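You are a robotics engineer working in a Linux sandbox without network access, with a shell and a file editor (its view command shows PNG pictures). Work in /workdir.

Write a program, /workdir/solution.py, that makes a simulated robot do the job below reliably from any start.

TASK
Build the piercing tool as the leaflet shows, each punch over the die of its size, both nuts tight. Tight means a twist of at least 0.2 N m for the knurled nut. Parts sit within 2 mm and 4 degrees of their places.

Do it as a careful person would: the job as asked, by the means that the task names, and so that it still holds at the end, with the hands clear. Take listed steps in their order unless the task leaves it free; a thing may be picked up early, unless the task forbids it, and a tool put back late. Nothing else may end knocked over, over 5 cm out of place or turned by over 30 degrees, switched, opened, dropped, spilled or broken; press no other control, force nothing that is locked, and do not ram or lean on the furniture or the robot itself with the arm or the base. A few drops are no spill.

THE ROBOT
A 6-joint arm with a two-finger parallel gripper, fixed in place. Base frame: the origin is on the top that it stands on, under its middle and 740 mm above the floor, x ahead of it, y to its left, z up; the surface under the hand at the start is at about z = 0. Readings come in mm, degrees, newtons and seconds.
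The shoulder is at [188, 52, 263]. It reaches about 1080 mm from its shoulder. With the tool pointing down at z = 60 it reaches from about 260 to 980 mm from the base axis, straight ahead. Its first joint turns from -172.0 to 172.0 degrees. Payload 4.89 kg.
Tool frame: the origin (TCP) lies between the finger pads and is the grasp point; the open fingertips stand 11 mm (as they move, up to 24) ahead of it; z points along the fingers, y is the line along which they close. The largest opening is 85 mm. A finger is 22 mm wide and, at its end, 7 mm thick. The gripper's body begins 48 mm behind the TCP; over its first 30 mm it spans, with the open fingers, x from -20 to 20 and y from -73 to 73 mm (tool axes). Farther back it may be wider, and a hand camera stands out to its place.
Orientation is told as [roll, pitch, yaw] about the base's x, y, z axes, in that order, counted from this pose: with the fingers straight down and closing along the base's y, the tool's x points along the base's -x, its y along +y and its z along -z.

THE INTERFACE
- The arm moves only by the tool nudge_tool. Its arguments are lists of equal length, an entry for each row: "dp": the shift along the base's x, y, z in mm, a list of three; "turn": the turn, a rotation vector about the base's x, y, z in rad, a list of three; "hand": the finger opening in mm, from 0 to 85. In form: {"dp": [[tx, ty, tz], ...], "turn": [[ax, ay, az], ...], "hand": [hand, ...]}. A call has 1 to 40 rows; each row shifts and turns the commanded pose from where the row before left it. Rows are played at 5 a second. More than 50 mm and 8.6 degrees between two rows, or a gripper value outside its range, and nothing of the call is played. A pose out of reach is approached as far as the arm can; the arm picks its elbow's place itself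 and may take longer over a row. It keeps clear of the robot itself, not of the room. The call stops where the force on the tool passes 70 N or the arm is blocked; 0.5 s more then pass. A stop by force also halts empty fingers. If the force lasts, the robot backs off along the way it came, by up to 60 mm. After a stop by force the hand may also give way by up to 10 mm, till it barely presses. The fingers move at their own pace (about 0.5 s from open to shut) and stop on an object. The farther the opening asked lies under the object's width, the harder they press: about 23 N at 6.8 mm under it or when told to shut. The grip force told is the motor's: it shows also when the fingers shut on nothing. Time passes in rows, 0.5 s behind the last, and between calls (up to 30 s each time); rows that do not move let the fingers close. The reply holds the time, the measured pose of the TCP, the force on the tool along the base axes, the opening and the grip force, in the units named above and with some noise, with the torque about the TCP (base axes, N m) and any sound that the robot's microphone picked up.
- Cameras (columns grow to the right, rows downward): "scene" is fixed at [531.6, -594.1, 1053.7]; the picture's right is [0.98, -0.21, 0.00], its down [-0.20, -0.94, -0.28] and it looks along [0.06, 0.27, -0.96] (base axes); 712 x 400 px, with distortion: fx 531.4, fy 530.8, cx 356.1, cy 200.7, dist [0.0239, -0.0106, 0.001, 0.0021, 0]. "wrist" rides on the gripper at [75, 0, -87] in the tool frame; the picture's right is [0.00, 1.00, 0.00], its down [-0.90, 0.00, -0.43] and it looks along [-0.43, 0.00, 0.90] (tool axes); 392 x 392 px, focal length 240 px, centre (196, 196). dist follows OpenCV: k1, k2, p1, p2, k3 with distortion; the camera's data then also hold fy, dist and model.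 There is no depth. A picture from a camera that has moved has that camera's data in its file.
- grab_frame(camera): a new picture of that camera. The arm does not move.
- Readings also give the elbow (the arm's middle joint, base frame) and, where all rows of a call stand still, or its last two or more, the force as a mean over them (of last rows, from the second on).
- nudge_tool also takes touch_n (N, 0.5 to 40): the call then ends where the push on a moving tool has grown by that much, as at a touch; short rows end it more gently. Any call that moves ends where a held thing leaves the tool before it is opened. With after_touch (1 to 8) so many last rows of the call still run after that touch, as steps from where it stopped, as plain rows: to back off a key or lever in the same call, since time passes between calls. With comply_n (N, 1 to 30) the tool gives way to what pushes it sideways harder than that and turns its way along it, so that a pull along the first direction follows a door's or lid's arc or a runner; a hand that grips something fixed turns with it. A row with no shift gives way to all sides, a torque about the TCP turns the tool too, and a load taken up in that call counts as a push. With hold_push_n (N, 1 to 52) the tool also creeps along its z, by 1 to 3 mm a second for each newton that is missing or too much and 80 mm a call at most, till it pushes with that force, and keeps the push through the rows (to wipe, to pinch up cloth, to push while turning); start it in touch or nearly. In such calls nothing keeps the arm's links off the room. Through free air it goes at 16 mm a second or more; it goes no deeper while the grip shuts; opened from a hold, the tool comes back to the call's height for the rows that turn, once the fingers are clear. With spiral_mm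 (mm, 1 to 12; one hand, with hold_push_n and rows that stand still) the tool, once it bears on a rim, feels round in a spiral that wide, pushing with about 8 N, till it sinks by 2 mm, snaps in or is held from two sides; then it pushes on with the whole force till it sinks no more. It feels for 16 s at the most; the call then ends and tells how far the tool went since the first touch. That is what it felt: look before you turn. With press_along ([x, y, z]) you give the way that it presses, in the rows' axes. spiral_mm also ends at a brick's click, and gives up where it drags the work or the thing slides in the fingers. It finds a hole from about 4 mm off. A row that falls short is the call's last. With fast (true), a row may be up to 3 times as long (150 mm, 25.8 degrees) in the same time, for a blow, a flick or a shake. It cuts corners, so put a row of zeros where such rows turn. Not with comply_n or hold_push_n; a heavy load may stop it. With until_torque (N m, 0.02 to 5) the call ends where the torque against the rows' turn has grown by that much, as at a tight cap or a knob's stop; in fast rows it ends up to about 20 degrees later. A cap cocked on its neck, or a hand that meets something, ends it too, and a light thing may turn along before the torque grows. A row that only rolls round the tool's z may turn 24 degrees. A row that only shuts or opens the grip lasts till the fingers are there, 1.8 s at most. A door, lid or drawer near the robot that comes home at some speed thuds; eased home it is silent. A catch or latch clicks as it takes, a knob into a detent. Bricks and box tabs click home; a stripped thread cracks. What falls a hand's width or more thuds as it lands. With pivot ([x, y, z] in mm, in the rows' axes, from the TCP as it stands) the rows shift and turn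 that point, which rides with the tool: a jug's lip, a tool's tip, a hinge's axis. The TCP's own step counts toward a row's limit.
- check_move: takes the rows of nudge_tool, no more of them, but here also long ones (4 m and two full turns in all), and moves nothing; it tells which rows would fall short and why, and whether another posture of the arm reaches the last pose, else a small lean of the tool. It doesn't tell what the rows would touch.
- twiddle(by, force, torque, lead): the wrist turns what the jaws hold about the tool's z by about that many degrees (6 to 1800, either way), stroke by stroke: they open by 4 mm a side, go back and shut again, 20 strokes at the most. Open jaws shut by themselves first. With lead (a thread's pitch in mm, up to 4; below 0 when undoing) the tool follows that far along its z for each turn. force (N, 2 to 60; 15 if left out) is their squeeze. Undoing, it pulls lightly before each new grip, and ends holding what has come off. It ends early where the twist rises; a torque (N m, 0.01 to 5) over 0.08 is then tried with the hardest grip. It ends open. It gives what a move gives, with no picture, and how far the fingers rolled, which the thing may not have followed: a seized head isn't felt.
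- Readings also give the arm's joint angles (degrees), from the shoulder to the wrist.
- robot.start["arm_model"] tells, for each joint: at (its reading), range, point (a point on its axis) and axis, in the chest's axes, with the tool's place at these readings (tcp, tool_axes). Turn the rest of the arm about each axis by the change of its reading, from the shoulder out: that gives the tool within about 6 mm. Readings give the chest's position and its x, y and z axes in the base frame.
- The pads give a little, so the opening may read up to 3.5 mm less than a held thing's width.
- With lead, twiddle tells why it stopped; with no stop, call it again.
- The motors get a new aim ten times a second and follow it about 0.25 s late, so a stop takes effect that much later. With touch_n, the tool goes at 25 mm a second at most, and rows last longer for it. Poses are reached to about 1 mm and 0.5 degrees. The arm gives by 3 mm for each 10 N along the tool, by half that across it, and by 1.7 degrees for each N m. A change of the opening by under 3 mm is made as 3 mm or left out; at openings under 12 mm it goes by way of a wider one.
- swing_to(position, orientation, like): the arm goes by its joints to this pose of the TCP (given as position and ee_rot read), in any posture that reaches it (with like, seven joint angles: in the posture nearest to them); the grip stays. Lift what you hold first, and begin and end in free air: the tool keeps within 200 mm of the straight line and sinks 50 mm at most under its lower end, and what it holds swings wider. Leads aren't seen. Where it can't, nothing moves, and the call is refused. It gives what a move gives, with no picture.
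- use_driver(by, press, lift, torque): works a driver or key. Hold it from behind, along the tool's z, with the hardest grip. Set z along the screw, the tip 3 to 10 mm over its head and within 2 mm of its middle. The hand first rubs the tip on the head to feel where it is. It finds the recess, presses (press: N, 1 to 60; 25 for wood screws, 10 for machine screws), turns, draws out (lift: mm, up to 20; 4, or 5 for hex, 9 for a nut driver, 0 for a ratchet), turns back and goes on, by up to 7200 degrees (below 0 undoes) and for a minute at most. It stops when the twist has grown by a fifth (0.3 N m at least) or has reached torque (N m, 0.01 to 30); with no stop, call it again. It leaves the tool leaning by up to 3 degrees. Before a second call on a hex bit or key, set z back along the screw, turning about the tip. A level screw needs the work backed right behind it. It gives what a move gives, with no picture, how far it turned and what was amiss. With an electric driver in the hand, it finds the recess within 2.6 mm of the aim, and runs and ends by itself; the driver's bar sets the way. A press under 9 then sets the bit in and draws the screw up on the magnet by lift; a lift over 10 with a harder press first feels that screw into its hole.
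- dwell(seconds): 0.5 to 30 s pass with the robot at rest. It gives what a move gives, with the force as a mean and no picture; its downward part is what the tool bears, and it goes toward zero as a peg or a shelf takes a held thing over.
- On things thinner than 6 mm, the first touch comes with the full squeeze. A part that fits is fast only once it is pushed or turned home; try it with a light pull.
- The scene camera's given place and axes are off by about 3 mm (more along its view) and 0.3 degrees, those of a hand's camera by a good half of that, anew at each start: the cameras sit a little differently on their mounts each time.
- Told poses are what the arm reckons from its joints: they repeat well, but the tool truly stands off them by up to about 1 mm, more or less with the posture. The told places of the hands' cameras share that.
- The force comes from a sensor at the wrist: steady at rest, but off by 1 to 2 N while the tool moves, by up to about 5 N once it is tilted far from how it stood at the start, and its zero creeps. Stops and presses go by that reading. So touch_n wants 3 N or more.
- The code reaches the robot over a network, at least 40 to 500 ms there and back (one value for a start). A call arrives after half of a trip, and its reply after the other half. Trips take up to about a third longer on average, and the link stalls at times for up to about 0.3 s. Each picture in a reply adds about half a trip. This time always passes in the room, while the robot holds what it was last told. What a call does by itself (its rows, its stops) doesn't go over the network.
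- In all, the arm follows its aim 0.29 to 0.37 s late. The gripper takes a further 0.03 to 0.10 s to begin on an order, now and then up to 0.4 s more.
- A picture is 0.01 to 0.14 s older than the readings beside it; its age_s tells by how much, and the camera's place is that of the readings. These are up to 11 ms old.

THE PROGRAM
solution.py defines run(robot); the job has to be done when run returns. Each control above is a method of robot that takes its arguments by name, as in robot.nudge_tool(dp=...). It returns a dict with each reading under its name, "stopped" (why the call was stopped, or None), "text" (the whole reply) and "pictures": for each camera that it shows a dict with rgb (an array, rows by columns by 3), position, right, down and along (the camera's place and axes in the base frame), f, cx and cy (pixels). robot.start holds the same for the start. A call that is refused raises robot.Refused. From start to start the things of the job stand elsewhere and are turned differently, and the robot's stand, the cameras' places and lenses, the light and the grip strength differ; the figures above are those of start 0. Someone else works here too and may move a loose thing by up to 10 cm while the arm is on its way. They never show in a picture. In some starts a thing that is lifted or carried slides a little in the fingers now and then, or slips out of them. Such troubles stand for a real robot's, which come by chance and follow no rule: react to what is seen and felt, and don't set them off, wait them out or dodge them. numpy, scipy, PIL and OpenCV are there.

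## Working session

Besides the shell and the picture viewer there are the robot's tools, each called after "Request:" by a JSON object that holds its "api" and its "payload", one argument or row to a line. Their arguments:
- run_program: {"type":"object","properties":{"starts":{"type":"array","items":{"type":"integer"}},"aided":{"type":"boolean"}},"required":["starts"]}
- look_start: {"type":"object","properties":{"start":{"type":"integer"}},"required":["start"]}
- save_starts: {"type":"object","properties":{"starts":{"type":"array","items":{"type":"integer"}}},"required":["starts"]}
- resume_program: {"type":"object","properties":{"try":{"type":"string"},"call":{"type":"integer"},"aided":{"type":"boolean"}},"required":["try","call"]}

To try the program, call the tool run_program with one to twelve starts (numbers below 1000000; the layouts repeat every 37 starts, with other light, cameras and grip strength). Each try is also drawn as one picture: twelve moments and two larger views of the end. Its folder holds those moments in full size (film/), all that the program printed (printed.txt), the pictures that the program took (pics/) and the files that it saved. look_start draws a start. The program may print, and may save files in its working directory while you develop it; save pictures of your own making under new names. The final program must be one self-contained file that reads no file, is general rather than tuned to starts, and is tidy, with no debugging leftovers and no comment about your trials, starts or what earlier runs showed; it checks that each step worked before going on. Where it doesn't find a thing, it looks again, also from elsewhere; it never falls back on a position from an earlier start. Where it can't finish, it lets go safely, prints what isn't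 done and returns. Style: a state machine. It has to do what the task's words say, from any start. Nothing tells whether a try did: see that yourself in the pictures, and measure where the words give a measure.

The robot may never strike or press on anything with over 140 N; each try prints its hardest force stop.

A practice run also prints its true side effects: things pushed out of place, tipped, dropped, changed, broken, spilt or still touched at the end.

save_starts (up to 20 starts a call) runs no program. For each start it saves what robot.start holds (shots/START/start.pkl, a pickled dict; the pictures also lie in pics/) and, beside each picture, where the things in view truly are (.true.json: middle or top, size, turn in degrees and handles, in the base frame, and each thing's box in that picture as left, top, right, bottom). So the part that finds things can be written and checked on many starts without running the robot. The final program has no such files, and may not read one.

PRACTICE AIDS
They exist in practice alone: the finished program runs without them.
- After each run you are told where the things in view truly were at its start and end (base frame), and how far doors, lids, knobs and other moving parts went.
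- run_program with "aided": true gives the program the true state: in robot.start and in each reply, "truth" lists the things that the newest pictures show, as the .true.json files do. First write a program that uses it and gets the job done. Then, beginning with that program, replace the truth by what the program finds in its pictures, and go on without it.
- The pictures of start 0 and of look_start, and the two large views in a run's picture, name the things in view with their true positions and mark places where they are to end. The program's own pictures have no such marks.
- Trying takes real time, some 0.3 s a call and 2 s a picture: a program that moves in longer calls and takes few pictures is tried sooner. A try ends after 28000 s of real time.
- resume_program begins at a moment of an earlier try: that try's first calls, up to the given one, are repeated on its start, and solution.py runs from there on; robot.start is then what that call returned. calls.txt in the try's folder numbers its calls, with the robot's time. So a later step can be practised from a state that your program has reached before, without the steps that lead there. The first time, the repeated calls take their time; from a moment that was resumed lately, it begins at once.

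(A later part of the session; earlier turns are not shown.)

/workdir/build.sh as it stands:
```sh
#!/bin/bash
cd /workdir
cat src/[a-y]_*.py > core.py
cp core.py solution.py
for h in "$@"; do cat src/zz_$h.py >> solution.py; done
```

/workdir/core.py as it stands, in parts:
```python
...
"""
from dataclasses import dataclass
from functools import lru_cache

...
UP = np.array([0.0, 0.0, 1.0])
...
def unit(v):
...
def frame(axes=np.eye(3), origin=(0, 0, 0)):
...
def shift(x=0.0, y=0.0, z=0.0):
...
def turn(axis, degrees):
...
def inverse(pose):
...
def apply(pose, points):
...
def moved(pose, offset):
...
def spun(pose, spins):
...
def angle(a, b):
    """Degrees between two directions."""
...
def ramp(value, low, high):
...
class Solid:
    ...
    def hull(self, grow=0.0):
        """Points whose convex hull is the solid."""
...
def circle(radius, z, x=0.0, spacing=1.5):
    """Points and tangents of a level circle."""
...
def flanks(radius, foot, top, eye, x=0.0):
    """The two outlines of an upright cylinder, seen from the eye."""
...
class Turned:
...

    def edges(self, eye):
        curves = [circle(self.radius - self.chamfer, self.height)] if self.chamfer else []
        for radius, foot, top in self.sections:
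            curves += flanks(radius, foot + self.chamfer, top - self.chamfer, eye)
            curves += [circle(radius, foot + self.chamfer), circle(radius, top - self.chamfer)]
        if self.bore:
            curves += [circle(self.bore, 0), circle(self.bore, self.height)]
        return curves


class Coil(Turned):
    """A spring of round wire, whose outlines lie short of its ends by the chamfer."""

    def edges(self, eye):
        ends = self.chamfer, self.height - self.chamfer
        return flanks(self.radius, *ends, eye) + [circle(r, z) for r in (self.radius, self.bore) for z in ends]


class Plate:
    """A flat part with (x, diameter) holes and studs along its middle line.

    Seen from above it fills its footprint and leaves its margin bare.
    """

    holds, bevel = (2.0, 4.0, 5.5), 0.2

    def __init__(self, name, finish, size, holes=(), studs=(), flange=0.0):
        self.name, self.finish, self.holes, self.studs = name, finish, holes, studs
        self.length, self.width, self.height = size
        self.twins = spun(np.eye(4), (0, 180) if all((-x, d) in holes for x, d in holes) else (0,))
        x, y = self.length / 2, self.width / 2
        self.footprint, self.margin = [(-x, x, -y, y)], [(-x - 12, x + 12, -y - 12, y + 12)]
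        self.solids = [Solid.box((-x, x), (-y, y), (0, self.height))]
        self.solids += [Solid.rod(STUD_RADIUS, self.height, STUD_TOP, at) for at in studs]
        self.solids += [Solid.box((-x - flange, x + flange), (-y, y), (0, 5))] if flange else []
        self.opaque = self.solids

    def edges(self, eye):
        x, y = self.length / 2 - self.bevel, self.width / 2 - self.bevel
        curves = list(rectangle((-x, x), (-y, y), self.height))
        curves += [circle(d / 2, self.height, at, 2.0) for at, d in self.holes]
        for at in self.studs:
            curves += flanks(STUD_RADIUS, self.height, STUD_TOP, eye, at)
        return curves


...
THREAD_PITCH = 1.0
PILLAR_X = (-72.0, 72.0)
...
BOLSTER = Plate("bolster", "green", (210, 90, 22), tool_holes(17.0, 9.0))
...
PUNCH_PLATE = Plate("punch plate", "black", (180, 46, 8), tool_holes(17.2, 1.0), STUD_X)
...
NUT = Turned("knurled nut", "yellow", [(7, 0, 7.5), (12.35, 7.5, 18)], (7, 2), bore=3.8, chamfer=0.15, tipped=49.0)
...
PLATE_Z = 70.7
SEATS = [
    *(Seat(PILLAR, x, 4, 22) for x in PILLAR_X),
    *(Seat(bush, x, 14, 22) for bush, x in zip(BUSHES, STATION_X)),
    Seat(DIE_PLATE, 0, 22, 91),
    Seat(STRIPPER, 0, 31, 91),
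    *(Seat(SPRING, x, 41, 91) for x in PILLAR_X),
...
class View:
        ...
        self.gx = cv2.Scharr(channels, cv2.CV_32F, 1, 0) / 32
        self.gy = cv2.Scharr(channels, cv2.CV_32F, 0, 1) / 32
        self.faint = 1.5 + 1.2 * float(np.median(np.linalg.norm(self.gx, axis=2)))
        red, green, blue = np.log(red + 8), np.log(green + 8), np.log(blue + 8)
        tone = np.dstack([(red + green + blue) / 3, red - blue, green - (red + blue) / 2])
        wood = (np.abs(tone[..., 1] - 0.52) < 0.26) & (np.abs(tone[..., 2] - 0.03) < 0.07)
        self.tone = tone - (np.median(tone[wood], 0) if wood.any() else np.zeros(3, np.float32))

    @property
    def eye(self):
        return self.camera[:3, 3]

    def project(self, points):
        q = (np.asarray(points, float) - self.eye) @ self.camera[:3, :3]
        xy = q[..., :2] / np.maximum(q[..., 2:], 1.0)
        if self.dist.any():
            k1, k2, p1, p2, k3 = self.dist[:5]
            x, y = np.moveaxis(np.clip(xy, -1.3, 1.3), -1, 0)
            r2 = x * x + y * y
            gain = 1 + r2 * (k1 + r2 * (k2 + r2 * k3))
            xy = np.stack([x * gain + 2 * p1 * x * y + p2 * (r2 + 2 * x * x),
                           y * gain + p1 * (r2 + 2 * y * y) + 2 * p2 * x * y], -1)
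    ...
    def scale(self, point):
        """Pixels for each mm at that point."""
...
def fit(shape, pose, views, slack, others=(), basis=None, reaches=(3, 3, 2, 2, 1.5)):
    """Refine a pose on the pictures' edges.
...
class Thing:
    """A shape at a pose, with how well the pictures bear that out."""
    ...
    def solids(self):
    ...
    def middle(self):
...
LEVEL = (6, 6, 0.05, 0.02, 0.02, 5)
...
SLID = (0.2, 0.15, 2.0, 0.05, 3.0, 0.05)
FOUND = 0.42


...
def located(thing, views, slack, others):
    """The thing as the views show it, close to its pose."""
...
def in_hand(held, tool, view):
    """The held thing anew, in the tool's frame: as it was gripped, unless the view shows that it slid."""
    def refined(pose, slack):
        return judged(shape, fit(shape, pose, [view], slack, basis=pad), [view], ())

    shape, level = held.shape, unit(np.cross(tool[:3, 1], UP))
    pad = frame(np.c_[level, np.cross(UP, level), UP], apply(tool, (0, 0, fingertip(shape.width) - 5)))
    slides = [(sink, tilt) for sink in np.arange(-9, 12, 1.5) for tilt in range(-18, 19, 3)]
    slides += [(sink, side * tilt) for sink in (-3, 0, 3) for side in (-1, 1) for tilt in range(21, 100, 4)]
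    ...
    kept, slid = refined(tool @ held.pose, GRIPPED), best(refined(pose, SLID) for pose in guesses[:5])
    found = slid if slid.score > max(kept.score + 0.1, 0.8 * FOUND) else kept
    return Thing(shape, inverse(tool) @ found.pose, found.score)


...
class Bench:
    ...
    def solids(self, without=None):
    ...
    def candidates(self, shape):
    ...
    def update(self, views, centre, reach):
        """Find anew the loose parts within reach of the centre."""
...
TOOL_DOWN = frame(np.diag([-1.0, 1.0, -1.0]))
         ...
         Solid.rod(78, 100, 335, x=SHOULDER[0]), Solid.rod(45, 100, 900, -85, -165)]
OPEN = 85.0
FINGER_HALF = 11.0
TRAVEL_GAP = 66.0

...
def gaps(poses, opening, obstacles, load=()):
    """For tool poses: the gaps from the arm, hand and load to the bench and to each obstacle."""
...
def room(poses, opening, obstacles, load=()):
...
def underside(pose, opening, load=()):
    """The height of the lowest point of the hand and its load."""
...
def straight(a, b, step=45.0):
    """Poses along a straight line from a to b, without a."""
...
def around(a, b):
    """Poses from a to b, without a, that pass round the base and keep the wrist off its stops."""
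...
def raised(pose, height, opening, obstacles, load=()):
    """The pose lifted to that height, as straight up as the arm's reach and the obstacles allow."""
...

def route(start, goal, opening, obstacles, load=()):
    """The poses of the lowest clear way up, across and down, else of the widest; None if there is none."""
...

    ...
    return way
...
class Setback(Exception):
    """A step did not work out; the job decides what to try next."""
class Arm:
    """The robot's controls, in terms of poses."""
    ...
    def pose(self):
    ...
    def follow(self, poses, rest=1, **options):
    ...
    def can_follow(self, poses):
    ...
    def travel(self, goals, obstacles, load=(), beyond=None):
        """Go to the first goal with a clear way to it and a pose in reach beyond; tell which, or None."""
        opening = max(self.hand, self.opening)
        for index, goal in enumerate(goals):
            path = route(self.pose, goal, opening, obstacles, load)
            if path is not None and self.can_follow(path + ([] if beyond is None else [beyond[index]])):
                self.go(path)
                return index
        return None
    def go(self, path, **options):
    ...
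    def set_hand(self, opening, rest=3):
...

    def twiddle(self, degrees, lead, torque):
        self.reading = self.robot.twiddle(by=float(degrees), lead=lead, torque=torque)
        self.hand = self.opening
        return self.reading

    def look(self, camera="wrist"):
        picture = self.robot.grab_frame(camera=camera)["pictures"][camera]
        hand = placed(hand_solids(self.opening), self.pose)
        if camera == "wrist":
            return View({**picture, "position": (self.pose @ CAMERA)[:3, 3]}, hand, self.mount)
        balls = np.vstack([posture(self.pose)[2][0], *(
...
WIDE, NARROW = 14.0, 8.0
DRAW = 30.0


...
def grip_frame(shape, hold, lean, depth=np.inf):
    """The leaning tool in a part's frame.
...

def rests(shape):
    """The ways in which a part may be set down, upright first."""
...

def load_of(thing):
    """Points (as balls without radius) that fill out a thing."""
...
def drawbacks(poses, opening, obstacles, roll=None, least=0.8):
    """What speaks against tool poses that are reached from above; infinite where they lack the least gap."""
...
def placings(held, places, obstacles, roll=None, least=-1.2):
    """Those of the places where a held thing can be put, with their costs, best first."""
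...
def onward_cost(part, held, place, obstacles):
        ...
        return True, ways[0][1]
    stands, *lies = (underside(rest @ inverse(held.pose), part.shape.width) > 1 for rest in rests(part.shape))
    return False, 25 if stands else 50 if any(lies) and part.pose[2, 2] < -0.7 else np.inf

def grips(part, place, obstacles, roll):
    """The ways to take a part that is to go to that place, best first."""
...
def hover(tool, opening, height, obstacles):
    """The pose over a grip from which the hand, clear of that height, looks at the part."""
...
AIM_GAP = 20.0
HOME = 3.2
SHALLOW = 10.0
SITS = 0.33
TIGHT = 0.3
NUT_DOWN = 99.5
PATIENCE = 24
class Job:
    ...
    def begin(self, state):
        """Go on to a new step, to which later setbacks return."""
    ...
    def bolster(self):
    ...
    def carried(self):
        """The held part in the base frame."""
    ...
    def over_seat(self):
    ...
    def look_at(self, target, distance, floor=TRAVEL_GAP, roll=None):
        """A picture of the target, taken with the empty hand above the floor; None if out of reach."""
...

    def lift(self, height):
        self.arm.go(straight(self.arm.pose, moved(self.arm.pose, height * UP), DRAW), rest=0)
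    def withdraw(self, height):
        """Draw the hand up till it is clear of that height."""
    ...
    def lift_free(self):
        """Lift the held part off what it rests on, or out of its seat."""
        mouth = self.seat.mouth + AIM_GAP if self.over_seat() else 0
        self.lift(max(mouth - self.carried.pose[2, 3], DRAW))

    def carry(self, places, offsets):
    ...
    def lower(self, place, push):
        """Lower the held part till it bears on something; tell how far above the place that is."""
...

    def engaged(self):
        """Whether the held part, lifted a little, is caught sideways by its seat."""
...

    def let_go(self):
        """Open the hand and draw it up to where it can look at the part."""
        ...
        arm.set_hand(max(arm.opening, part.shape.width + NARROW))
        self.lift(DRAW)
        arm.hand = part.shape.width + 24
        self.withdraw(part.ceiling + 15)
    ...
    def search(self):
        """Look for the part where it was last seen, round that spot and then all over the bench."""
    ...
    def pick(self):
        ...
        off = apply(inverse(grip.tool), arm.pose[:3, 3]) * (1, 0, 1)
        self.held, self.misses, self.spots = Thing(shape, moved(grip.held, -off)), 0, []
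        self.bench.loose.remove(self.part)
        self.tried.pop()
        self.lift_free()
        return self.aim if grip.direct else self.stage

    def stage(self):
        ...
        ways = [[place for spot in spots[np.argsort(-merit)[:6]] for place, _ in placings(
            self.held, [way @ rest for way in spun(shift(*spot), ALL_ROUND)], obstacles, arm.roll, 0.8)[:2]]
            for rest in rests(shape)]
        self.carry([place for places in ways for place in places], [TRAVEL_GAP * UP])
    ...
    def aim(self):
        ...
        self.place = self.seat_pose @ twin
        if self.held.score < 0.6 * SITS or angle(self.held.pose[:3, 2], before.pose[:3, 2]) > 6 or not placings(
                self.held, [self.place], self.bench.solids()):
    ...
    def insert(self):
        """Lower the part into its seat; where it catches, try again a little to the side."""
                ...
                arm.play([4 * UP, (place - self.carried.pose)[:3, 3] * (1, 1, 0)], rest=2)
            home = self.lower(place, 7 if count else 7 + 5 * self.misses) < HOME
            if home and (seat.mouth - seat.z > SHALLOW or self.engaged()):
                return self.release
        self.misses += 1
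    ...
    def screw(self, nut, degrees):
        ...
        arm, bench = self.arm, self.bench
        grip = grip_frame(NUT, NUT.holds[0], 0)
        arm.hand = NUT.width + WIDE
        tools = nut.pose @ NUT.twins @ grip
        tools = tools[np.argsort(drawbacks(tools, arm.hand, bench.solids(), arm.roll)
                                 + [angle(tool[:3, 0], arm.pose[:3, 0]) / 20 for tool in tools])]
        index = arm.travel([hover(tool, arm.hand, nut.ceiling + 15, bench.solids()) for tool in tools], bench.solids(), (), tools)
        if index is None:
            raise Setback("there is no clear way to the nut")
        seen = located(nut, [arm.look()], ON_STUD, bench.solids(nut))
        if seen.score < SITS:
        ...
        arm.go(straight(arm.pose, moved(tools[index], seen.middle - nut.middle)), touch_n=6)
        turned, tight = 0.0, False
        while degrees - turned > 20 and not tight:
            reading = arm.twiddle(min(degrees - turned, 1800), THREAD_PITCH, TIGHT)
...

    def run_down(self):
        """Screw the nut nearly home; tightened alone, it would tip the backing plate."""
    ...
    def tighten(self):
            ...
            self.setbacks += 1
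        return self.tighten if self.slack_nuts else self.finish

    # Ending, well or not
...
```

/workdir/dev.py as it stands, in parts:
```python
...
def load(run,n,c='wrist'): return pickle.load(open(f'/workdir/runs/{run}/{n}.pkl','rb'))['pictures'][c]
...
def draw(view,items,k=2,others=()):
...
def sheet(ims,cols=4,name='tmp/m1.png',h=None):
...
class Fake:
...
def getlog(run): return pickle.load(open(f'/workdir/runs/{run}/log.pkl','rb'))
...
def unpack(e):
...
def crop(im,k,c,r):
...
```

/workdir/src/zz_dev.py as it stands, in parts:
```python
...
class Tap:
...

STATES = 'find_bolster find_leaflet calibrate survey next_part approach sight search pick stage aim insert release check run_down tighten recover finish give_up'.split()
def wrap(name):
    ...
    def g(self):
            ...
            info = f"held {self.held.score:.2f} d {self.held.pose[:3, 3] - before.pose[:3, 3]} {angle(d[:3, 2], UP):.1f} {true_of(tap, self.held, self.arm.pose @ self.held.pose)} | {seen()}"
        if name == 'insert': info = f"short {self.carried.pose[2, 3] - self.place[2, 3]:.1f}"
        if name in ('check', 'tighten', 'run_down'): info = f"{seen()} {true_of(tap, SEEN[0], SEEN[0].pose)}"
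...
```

```bash
cd /workdir && cat > tmp/v5.py <<'E'
import sys; sys.path.insert(0,'/workdir')
from dev import *; import core as C
np.set_printoptions(precision=1,suppress=True,linewidth=200)
run='018_start7'
M=pickle.load(open(f'runs/{run}/moves.pkl','rb'))
for m in M:
    if 159<=m['n']<=172: print(m['n'],m['tag'],m['position'],m['ee_rot'],m['ft_force'],m['moment'],m['opening'],m['joint angles'])
L=[e for e in getlog(run) if 160<=e['n']<=171]
for e in L: print(e['n'],e['tag'],[(t['name'],t['centre'],t['tilt']) for t in e['truth'] if t['name']=='die plate'])
e=L[-1]; a,v,b,h=unpack(e)
st=[m for m in M if m['n']==165][0]; A=C.Arm(Fake({'state':st}))
obs=b.solids(); load=C.load_of(h)
print('start gaps',C.gaps(A.pose,46,obs,load).min(), C.gaps(A.pose,46,obs,load).argmin(),len(obs))
seat=C.SEATS[5]; SP=C.frame(b.built[0].pose[:3,:3],b.built[0].pose[:3,3]+[0,0,22])
P=C.placings(h,SP@h.shape.twins,obs); print([c for p,c in P])
goal=C.moved(P[0][0]@C.inverse(h.pose),[0,-60,89])
low=max(p[2,3]+66-C.underside(p,46,load) for p in (A.pose,goal))
for height in low+np.array([0,25,50,80,120,170,230,300]):
    aa,bb=(C.raised(p,height,46,obs,load) for p in (A.pose,goal))
    up,ac,dn=C.straight(A.pose,aa,30),C.around(aa,bb),C.straight(bb,goal,30)
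    print(round(height),aa[:3,3],[C.room(l,46,obs,load).min().round(1) for l in (up,[aa,*ac],dn)])
h2=C.in_hand(h,a.pose,v); print(C.angle((a.pose@h2.pose)[:3,2],C.UP),h2.pose)
print('placings',[c for p,c in C.placings(h2,SP@h.shape.twins,obs)])
for z in (0,):
  place=C.shift(500,-430,0); 
  for p in C.spun(place,range(0,360,45)):
    t=p@C.inverse(h2.pose); g=C.gaps(t,54,obs); print(C.angle(t[:3,2],-C.UP).__round__(),g.min().round(1),g.argmin()-len(obs),end=' | ')
sheet([draw(v,[(h.shape,a.pose@h2.pose)],2)],1)
E
python tmp/v5.py
```

```text
161 approach [223.6, -225.2, 86.8] [0.5, -10.6, 177.2] [0.0, 0.2, 0.3] [-0.03, -0.01, 0.01] 60.5 [-73.2, 2.1, 0.0, 153.7, 152.6, 100.2, 109.9]
163 pick [223.1, -225.1, 35.7] [-0.2, -10.3, 177.3] [-0.1, 1.0, 1.0] [-0.15, -0.05, 0.06] 60.5 [-73.6, 17.3, 0.0, 155.3, 169.0, 99.7, 109.4]
164 pick [223.4, -224.8, 34.6] [-0.2, -10.3, 177.3] [2.2, 3.1, 12.2] [-0.03, -0.09, 0.07] 45.9 [-73.6, 17.6, 0.0, 155.3, 169.4, 99.7, 109.3]
165 pick [222.9, -224.6, 65.6] [-0.2, -10.3, 177.3] [-0.3, 0.6, -4.7] [-0.08, -0.07, 0.01] 45.9 [-73.7, 7.9, 0.0, 154.6, 159.0, 99.7, 109.3]
166 recover [223.0, -224.7, 65.7] [-0.2, -10.3, 177.3] [-0.2, 0.6, -4.8] [-0.09, -0.05, 0.01] 45.9 [-73.7, 7.9, 0.0, 154.6, 158.9, 99.7, 109.3]
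167 recover [223.8, -225.1, 94.8] [-0.1, -9.9, 177.4] [-0.8, -0.3, -7.9] [-0.15, -0.22, 0.09] 45.9 [-73.9, -0.4, 0.0, 153.3, 149.6, 99.3, 109.0]
169 aim [502.1, -338.4, 136.5] [-0.3, -10.4, 179.7] [-0.7, 0.9, -4.6] [-0.15, -0.13, 0.04] 45.9 [-48.0, 25.6, 0.0, 105.7, 124.1, 97.5, 132.7]
171 recover [502.0, -338.4, 136.5] [-0.3, -10.4, 179.7] [-1.1, 0.7, -4.4] [-0.12, -0.19, 0.04] 45.9 [-48.0, 25.6, 0.0, 105.7, 124.1, 97.5, 132.7]
172 recover [501.9, -338.5, 166.2] [-0.3, -10.4, 179.7] [-0.4, 0.9, -4.7] [-0.12, -0.08, 0.04] 45.9 [-48.0, 23.0, 0.0, 104.3, 120.0, 97.5, 132.7]
162 sight [('die plate', [221.0, -225.0, 15.0], 0)]
170 aim [('die plate', [501.0, -339.0, 114.0], 31)]
start gaps 17.481104023638117 29 29
[np.float64(1.2729240139980114)]
91 [ 222.9 -224.6   91.2] [np.float64(-8.1), np.float64(-8.1), np.float64(34.7)]
116 [ 222.9 -224.6  116.2] [np.float64(-8.0), np.float64(-8.0), np.float64(34.7)]
141 [ 222.9 -224.6  141.2] [np.float64(-8.2), np.float64(17.0), np.float64(34.7)]
171 [ 222.9 -224.6  171.2] [np.float64(-8.9), np.float64(40.0), np.float64(34.7)]
211 [ 222.9 -224.6  211.2] [np.float64(-11.6), np.float64(40.0), np.float64(34.7)]
261 [ 222.9 -224.6  261.2] [np.float64(-10.5), np.float64(40.0), np.float64(34.7)]
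321 [ 222.9 -224.6  321.2] [np.float64(-10.9), np.float64(40.0), np.float64(34.7)]
391 [ 222.9 -224.6  391.2] [np.float64(-12.1), np.float64(40.0), np.float64(34.7)]
31.636330738632118 [[ 0.7 -0.  -0.7  6.4]
 [-0.  -1.   0.  -0.2]
 [-0.7  0.  -0.7 25.2]
 [ 0.   0.   0.   1. ]]
placings []
42 -2.7 -15 | 42 -8.2 -15 | 42 -15.5 -2 | 42 -5.5 -6 | 42 0.5 4 | 42 0.5 4 | 42 0.5 4 | 42 -inf -29 | 
```

```bash
cd /workdir && cat > tmp/v6.py <<'E'
import sys; sys.path.insert(0,'/workdir')
from dev import *; import core as C
np.set_printoptions(precision=1,suppress=True,linewidth=200)
ims=[]
for e in getlog('018_start0'):
    if e['n'] in (236,239,246,249,252,309,312,396):
        a,v,b,h=unpack(e); b.mistaken=[]; b.loose=[t for t in b.loose if t.shape is not C.SPRING]
        t=[t for t in e['truth'] if t['name']=='die spring' and t['tilt']>45]
        c=np.array([631,-212,13.])
        b.update([v],c,60); S=b.candidates(C.SPRING)
        print(e['n'],e['tag'],[(x.middle,round(x.score,2),x.pose[:3,2].round(2)) for x in S],[(x['centre'],x['yaw']) for x in t])
        r=45*v.scale(c)
        ims.append(cv2.resize(crop(draw(v,[(x.shape,x.pose) for x in S],5),5,v.project(c),r),(400,400)))
sheet(ims,4)
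E
python tmp/v6.py
```

```text
236 search [(array([ 632.9, -209.3,   13.3]), 0.54, array([ 1. , -0.2,  0. ]))] [([631.0, -212.0, 13.0], 170.0)]
239 sight [(array([ 631. , -213.1,   13.3]), 0.37, array([-0.2, -1. ,  0. ]))] [([631.0, -212.0, 13.0], 170.0)]
246 search [(array([ 631.7, -210.1,   13.3]), 0.42, array([ 0.2,  1. , -0. ]))] [([631.0, -212.0, 13.0], 170.0)]
249 search [(array([ 630.6, -212.4,   13.3]), 0.39, array([-0.2, -1. ,  0. ]))] [([631.0, -212.0, 13.0], 170.0)]
252 search [(array([ 630.5, -213.6,   13.3]), 0.47, array([-0.2, -1. , -0. ]))] [([631.0, -212.0, 13.0], 170.0)]
309 search [(array([ 632.8, -209.1,   13.3]), 0.53, array([ 1. , -0.2,  0. ]))] [([631.0, -212.0, 13.0], 170.0)]
312 sight [(array([ 631.6, -209.2,   13.3]), 0.46, array([0.1, 1. , 0. ]))] [([631.0, -212.0, 13.0], 170.0)]
396 search [(array([ 631.6, -214.2,   13.3]), 0.57, array([-1. ,  0.2, -0. ]))] [([631.0, -212.0, 13.0], 170.0)]
```

View /workdir/tmp/m1.png

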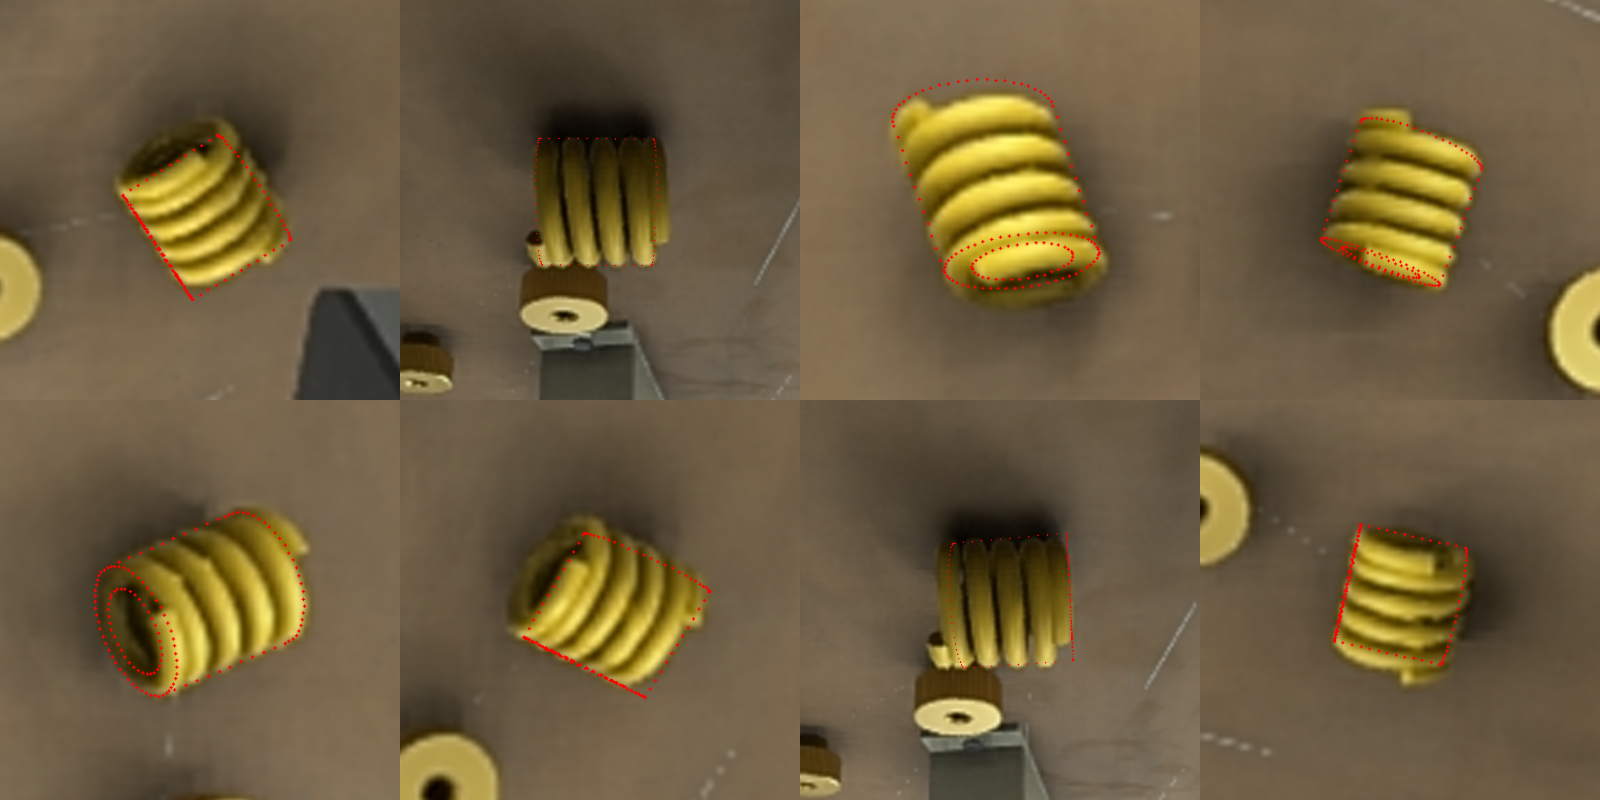

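```bash
cd /workdir && cat > t_slips.py <<'E'
from dev import *; import core as C, sys
np.set_printoptions(precision=0,suppress=True,linewidth=200)
for pat in sys.argv[1:]:
  for d in sorted(glob.glob(f'runs/{pat}*')):
    if not os.path.exists(d+'/moves.pkl'): continue
    M=pickle.load(open(d+'/moves.pkl','rb')); L=getlog(d[5:])
    for k,m in enumerate(M):
        if m['stopped'] and 'left the tool' in m['stopped']:
            g=[x for x in M[:k] if x['tag']=='pick' and not np.any(x['args'].get('dp',[1]))][-1]
            e=[e for e in L if e['n']<m['n']][-1]; name=e['part'][0]
            after=[t for x in L if x['n']>m['n'] and x['truth'] for t in x['truth'] if t['name']==name and np.hypot(*(np.array(t['centre'])-m['position'])[:2])<200][:2]
            print(d[5:],m['n'],m['tag'],name,f"dt {m['clock']-g['clock']:.1f}",'moved',np.array(m['position'])-g['position'],'->',[(np.array(t['centre'])-[*m['position'][:2],0],t['tilt']) for t in after[:1]])
E
python t_slips.py 015 018; sed -n '1,/== 5/p' runs/018_start4/trace.txt | cut -c1-170 | tail -42
```

```text
015_start0 244 aim medium punch dt 2.2 moved [ 0.  0. 35.] -> [(array([ 6., 27.,  6.]), 86)]
015_start4 227 aim small punch dt 2.6 moved [-0.  0. 34.] -> [(array([ 0.,  0., 31.]), 0)]
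015_start6 153 aim die plate dt 3.1 moved [ 53. -30. 106.] -> [(array([-56.,  27.,  15.]), 0)]
015_start6 307 aim knurled nut dt 2.9 moved [-8.  5. 93.] -> [(array([38., 23.,  9.]), 180)]
018_start0 223 aim die spring dt 3.9 moved [  16. -191.  111.] -> [(array([-145.,    1.,   56.]), 0)]
018_start1 317 pick knurled nut dt 1.5 moved [ 0. -0. 30.] -> [(array([-84., -61.,   9.]), 0)]
018_start10 199 pick die spring dt 1.4 moved [ 1.  0. 30.] -> [(array([-1.,  0., 15.]), 0)]
018_start2 213 pick die spring dt 1.7 moved [-0. -1. 30.] -> [(array([ 83., -62.,  56.]), 0)]
018_start4 93 aim guide pillar dt 2.4 moved [-0.  0. 32.] -> [(array([-1., -0., 48.]), 0)]
018_start4 108 aim guide pillar dt 2.2 moved [-1.  0. 30.] -> [(array([ 0.,  0., 48.]), 0)]
018_start4 225 aim stripper plate dt 4.2 moved [280.  56. 101.] -> [(array([-53., -26.,   5.]), 0)]
018_start4 334 pick large punch dt 1.4 moved [-0.  0. 30.] -> [(array([-1.,  2., 27.]), 0)]
== 1 guide pillar #69 t=76.7
  sight #71-72 [ 695.1 -239.5    4.1] 0.65 err [ 0.1  0.5 -0.4] tilt 0.0/0 lean 0 cost 0.0
  aim #75-78 held 0.63 d [ 0.2 -0.1  0. ] 0.2 err [-0.1 -0.1  0.2] tilt 0.5/1 | [bolster 0.92 [ 450.4 -329.8    0.1]]
      #81 nudge [7] pos [378.0, -330.0, 88.9] F [-0.1, -0.7, 1.2] o 16.0 g 25.9  | stopped in row 19: touch 
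  insert #78-81 short -0.2
  check #84-85 [pillar 0.61 [ 378.4 -329.4    4.1]] [bolster 0.94 [ 450.5 -329.7    0.1]] err [ 0.5  0.6 -0.4] tilt 0.0/0
== 2 guide pillar #85 t=117.2
  sight #87-88 [ 650.4 -239.5    4.1] 0.60 err [ 0.4  0.5 -0.4] tilt 0.0/0 lean 0 cost 0.0
      #93 nudge [] pos [650.6, -239.9, 120.8] F [-0.5, -0.4, -0.1] o 4.4 g 0.0  | stopped in row 1: the held thing left the tool 
  !! aim #91-93 t=129.1: stopped in row 1: the held thing left the tool; the commanded pose is now the me 
  recover #93-97 
  search #97-100 [(array([ 650.1, -239.9,   47.6]), 0.9, 'err [ 0.1  0.1 -0.4] tilt 0.0/0')]
  sight #102-103 [ 650.4 -239.5    4.1] 0.61 err [ 0.4  0.5 -0.4] tilt 0.0/0 lean 0 cost 0.0
      #108 nudge [] pos [650.0, -240.1, 118.3] F [-0.1, -0.1, -0.3] o 4.4 g 0.0  | stopped in row 1: the held thing left the tool 
  !! aim #106-108 t=148.5: stopped in row 1: the held thing left the tool; the commanded pose is now the me 
  recover #108-112 
  search #112-115 [(array([ 650.6, -239.9,   47.6]), 0.9, 'err [ 0.6  0.1 -0.4] tilt 0.0/0')]
  sight #117-118 [ 651.1 -239.6    4.1] 0.61 err [ 1.1  0.4 -0.4] tilt 0.0/0 lean 0 cost 0.0
  aim #121-124 held 0.64 d [-0.5 -0.1 -0.6] 0.3 err [ 1.5 -0.1  0.3] tilt 0.6/1 | [bolster 0.60 [ 451.2 -329.     0.1]]
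      #127 nudge [7] pos [522.5, -329.3, 89.0] F [0.2, -0.6, 0.9] o 15.6 g 26.8  | stopped in row 19: touch 
  insert #124-127 short 0.5
  check #130-131 [pillar 0.57 [ 522.3 -329.3    4.1]] [bolster 0.83 [ 450.8 -328.6    0.2]] err [ 0.4  0.7 -0.4] tilt 0.0/0
== 3 small die bush #131 t=182.6
  sight #133-134 [ 705.9 -519.5   -0. ] 0.66 err [ 0.9  0.5 -0.5] tilt 0.0/0 lean 0 cost 2.4
  !! pick #134-137 t=194.2: the fingers missed the small die bush 
  recover #137-139 
  !! sight #141-142 t=199.7: the small die bush is not as it was 
  recover #142-144 
  sight #146-147 [ 759.1 -499.6   -0. ] 0.66 err [ 0.1  0.4 -0.5] tilt 0.0/0 lean 0 cost 2.4
  aim #150-153 held 0.56 d [ 0.  -0.1  0. ] 0.1 err [ 0.4 -0.3 -0.3] tilt 0.2/0 | [bolster 0.73 [ 450.6 -329.6    0.1]]
      #156 nudge [7] pos [426.7, -330.1, 47.8] F [-0.1, -0.3, 1.6] o 14.0 g 26.5  | stopped in row 13: touch 
      #158 nudge [4] pos [426.5, -330.1, 48.7] F [-0.5, 1.0, 0.7] o 14.0 g 25.6  | stopped in row 6: touch 
  insert #153-159 short 0.5
  check #162-163 [bush 0.70 [ 426.5 -329.6   14.1]] [bolster 0.80 [ 450.7 -329.6    0.1]] err [ 0.6  0.4 -0.4] tilt 0.1/0
== 4 medium die bush #163 t=234.5
  sight #165-166 [ 649.4 -351.5    0. ] 0.60 err [ 0.4  0.5 -0.5] tilt 0.0/0 lean 0 cost 2.8
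  aim #169-172 held 0.55 d [-0.1 -0.1 -0.6] 0.1 err [0.3 0.3 0.5] tilt 0.4/1 | [bolster 0.63 [ 450.2 -329.5    0.1]]
      #175 nudge [7] pos [448.8, -329.8, 47.6] F [0.6, -0.6, 1.7] o 16.8 g 26.1  | stopped in row 13: touch 
      #177 nudge [4] pos [448.8, -330.1, 48.8] F [0.7, 0.1, 0.3] o 16.8 g 26.2  | stopped in row 6: touch 
  insert #172-178 short 1.2
  check #181-182 [bush 0.74 [ 448.3 -329.5   14.1]] [bolster 0.83 [ 450.6 -329.4    0.1]] err [ 0.3  0.4 -0.4] tilt 0.1/0
== 5 large die bush #182 t=269.9
```

```bash
cd /workdir && cat > ed.py <<'E'
class Ed:
    def __init__(s,f): s.f='/workdir/src/'+f+'.py'; s.s=open(s.f).read()
    def sub(s,a,b):
        assert s.s.count(a)==1,(s.s.count(a),a); s.s=s.s.replace(a,b); return s.save()
    def between(s,a,b,new):
        i=s.s.index(a); j=s.s.index(b,i); s.s=s.s[:i]+new+s.s[j:]; return s.save()
    def save(s): open(s.f,'w').write(s.s); return s
E
python - <<'E'
from ed import Ed
a=Ed('a_head')
a.sub("from dataclasses import dataclass\n","import re\nfrom dataclasses import dataclass\n")
a.between("    def edges(self, eye):\n        ends = self.chamfer","class Plate:",'''    def edges(self, eye):
        ends = self.chamfer, self.height - self.chamfer
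        curves = flanks(self.radius, *ends, eye) + [circle(r, z) for r in (self.radius, self.bore) for z in ends]
        for z in np.arange(6.0, self.height - 5, 2.0):
            points, tangents = circle(self.radius, z)
            facing = (unit(eye - points) * np.cross(tangents, UP)).sum(1) > 0.7
            curves.append((points[facing], tangents[facing]))
        return curves


''')
a.sub('"""A spring of round wire, whose outlines lie short of its ends by the chamfer."""','"""A spring of round wire: its outlines lie short of its ends by the chamfer, and from the side it is ribbed."""')

c=Ed('c_bench')
c.sub('''    found = slid if slid.score > max(kept.score + 0.1, 0.8 * FOUND) else kept
''','''    need = 0.1 + kept.score * (1 + ramp(angle(slid.pose[:3, 2], kept.pose[:3, 2]), 15, 45))
    found = slid if slid.score > max(need, 0.8 * FOUND) else kept
''')
c.sub('''    @property
    def ceiling(self):''','''    @property
    def floor(self):
        return min(solid.hull()[:, 2].min() for solid in self.solids)

    @property
    def ceiling(self):''')

d=Ed('d_arm')
d.sub("def route(start, goal,",'''def way_out(pose, opening, obstacles, load=()):
    """The poses that lead sideways from under whatever bars the way up; mostly there are none."""
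    need = np.clip(room(pose, opening, obstacles, load)[0] - 1, -40, 8)
    for step in [np.zeros(3), *(apply(turn("z", way), (far, 0, 0)) for far in (25, 50, 80) for way in range(0, 360, 45))]:
        aside = moved(pose, step)
        top = raised(aside, pose[2, 3] + 100, opening, obstacles, load)
        if room(straight(pose, aside, 10) + straight(aside, top, 15), opening, obstacles, load).min() >= need:
            return straight(pose, aside, 15) if step.any() else []
    return []


def route(start, goal,''')
d.sub('''        for index, goal in enumerate(goals):
            path = route(self.pose, goal, opening, obstacles, load)
            if path is not None and self.can_follow(path + ([] if beyond is None else [beyond[index]])):
                self.go(path)
''','''        out = way_out(self.pose, opening, obstacles, load)
        for index, goal in enumerate(goals):
            path = route([self.pose, *out][-1], goal, opening, obstacles, load)
            if path is not None and self.can_follow(out + path + ([] if beyond is None else [beyond[index]])):
                self.go(out + path)
''')
d.between("    def twiddle(self","    def look(self",'''    def twiddle(self, degrees, lead, torque):
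        """Turn what is between the fingers; tell how far they rolled, and the twist that they came up against."""
        self.reading = self.robot.twiddle(by=float(degrees), force=SQUEEZE, lead=lead, torque=torque)
        self.hand, stopped = self.opening, self.reading["stopped"] or ""
        short_of = re.search(r"at about ([\\d.]+) N m", stopped)
        if stopped and not short_of and "torque" not in stopped:
            raise Setback(stopped)
        return self.reading["fingers rolled"], float(short_of[1]) if short_of else torque if stopped else 0.0

''')
d.sub("OPEN = 85.0\n","OPEN = 85.0\nSQUEEZE = 28.0\n")

e=Ed('e_grips')
e.between("def rests(shape):","def load_of",'''def rests(held):
    """The poses in which a held part may be set down: upright, lying or, failing these, as it hangs."""
    shape = held.shape
    hanging = Thing(shape, TOOL_DOWN @ held.pose)
    poses = [np.eye(4)] + [shape.lying] * isinstance(shape, Turned) if held.score > LOST else []
    poses += [moved(hanging.pose, -np.r_[hanging.middle[:2], hanging.floor])]
    drops = [max(1.5 - underside(pose @ inverse(held.pose), shape.width + NARROW), 0) for pose in poses]
    return [moved(pose, drop * UP) for pose, drop in zip(poses, drops) if drop < 4 or pose is poses[-1]]


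''')
e.between("    stands, *lies =","def grips(",'''    return False, 25 if underside(inverse(held.pose), part.shape.width) > 1 else 50 if part.pose[2, 2] < 0.7 else np.inf


''')
e.sub("DRAW = 30.0\n","DRAW = 30.0\n")
c.sub("FOUND = 0.42\n","FOUND, SITS, LOST = 0.42, 0.33, 0.2\n")

f=Ed('f_job')
f.sub("SHALLOW = 10.0\nSITS = 0.33\nTIGHT = 0.3\n","TWIST, TIGHT = 0.3, 0.25\n")
f.between("    def engaged(self):","    def let_go(self):","")
f.sub('''            home = self.lower(place, 7 if count else 7 + 5 * self.misses) < HOME
            if home and (seat.mouth - seat.z > SHALLOW or self.engaged()):
''','''            if self.lower(place, 7 if count else 7 + 4 * self.misses) < min(HOME, (seat.mouth - seat.z) / 3):
''')
f.sub("self.held.score < 0.6 * SITS","self.held.score < LOST")
f.sub('''        mouth = self.seat.mouth + AIM_GAP if self.over_seat() else 0
        self.lift(max(mouth - self.carried.pose[2, 3], DRAW))
''','''        self.lift(max((self.seat.mouth + AIM_GAP if self.over_seat() else DRAW) - self.carried.floor, 0))
''')
f.sub("Thing(shape, moved(grip.held, -off)), 0, []","Thing(shape, moved(grip.held, -off), self.part.score), 0, []")
f.sub('''        self.lift_free()
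        return self.aim if grip.direct''','''        self.lift(DRAW)
        return self.aim if grip.direct''')
f.sub("obstacles, arm.roll, 0.8)[:2]]\n            for rest in rests(shape)]","obstacles, arm.roll, 0.8)[:2]]\n            for rest in rests(self.held)]")
f.between("        turned, tight = 0.0, False\n","    def run_down",'''        turned, twist = 0.0, 0.0
        while degrees - turned > 20 and not twist:
            rolled, twist = arm.twiddle(min(degrees - turned, 1800), THREAD_PITCH, TWIST)
            turned += max(rolled, 20)
            nut.pose = moved(seen.pose, -turned / 360 * THREAD_PITCH * UP)
        self.lift(DRAW)
        return turned, twist >= TIGHT

''')
f.sub('''        return self.tighten if self.slack_nuts else self.finish
''','''        return self.tighten if self.slack_nuts else self.begin(self.square)

    def square(self):
        """Tightening twists the upper plates on the pillars; turn them back in line with the bolster."""
        arm, bench = self.arm, self.bench
        plate = next(thing for thing in bench.built if thing.shape is PUNCH_PLATE)
        view = self.look_at(plate.middle, 210)
        for thing in (self.bolster, plate) if view else ():
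            thing.pose = fit(thing.shape, thing.pose, [view], LEVEL, bench.solids(thing))
        true = self.bolster.pose @ shift(z=PLATE_Z)
        ends = [(x, 0, 0) for x in PILLAR_X]
        if np.abs(apply(plate.pose, ends) - apply(true, ends))[:, :2].max() < 0.9 or self.setbacks > 2:
            return self.finish
        grips = spun(np.eye(4), (0, 180)) @ grip_frame(PUNCH_PLATE, PUNCH_PLATE.holds[0], 0)
        arm.hand = PUNCH_PLATE.width + WIDE
        grip = grips[self.hover_over(plate.pose @ grips, bench.built[-1].ceiling)]
        arm.go(straight(arm.pose, plate.pose @ grip), touch_n=6)
        arm.set_hand(PUNCH_PLATE.width - 12, rest=4)
        for _ in range(2):
            arm.follow(straight(arm.pose, moved(true @ grip, (arm.pose - true @ grip)[2, 3] * UP)), rest=3)
        arm.set_hand(PUNCH_PLATE.width + WIDE)
        self.withdraw(bench.built[-1].ceiling)
        plate.pose = true
        self.setbacks += 1
        return self.square
''')
f.between("        grip = grip_frame(NUT, NUT.holds[0], 0)\n","        seen = located(nut,",'''        arm.hand = NUT.width + WIDE
        tools = nut.pose @ NUT.twins @ grip_frame(NUT, NUT.holds[0], 0)
        tools = tools[np.argsort(drawbacks(tools, arm.hand, bench.solids(), arm.roll))]
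        index = self.hover_over(tools, nut.ceiling + 15)
''')
f.sub("    def lift(self, height):",'''    def hover_over(self, tools, height):
        """Take the empty hand over the first of the tool poses that can be reached; tell which."""
        arm, obstacles = self.arm, self.bench.solids()
        index = arm.travel([hover(tool, arm.hand, height, obstacles) for tool in tools], obstacles, (), tools)
        if index is None:
            raise Setback("there is no clear way for the hand")
        return index

    def lift(self, height):''')
z=Ed('zz_dev'); z.sub("run_down tighten recover","run_down tighten square recover")
z.sub("        if name == 'insert':","        if name == 'square': info = [(t['name'][:7], t['centre'], t['yaw']) for t in (tap.log[-1]['truth'] or []) if t['name'] in ('punch plate', 'guide pillar')], [(t.pose[:2, 3], round(np.degrees(np.arctan2(t.pose[1, 0], t.pose[0, 0])), 1)) for t in self.bench.built if t.shape in (BOLSTER, PUNCH_PLATE)]\n        if name == 'insert':")
E
./build.sh dev && python tmp/v6.py && grep -n "^#\?48[6-8]\|^ *48[6-8]" runs/018_start4/calls.txt; python -c "
from dev import *
print([ (e['n'],e['tag']) for e in getlog('018_start4')][-8:])"
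```

```text
236 search [(array([ 630.9, -212.7,   13.3]), 0.53, array([ 0.2,  1. , -0. ]))] [([631.0, -212.0, 13.0], 170.0)]
239 sight [] [([631.0, -212.0, 13.0], 170.0)]
246 search [(array([ 630.8, -213.8,   13.3]), 0.42, array([-0.2, -1. , -0. ]))] [([631.0, -212.0, 13.0], 170.0)]
249 search [(array([ 630.5, -212.9,   13.3]), 0.41, array([-0.2, -1. , -0. ]))] [([631.0, -212.0, 13.0], 170.0)]
252 search [(array([ 630.5, -213.2,   13.3]), 0.47, array([-0.2, -1. ,  0. ]))] [([631.0, -212.0, 13.0], 170.0)]
309 search [(array([ 630.5, -212.7,   13.3]), 0.49, array([ 0.3,  1. , -0. ]))] [([631.0, -212.0, 13.0], 170.0)]
312 sight [(array([ 631.6, -209.5,   13.3]), 0.4, array([0., 1., 0.]))] [([631.0, -212.0, 13.0], 170.0)]
396 search [(array([ 630.1, -219.4,   13.3]), 0.48, array([-0.1, -1. ,  0. ]))] [([631.0, -212.0, 13.0], 170.0)]
486:486 1553.0 s twiddle
487:487 1554.1 s nudge_tool
488:488 1556.1 s nudge_tool
[(433, 'run_down'), (440, 'tighten'), (450, 'tighten'), (459, 'tighten'), (465, 'tighten'), (471, 'tighten'), (477, 'tighten'), (484, 'tighten')]
```

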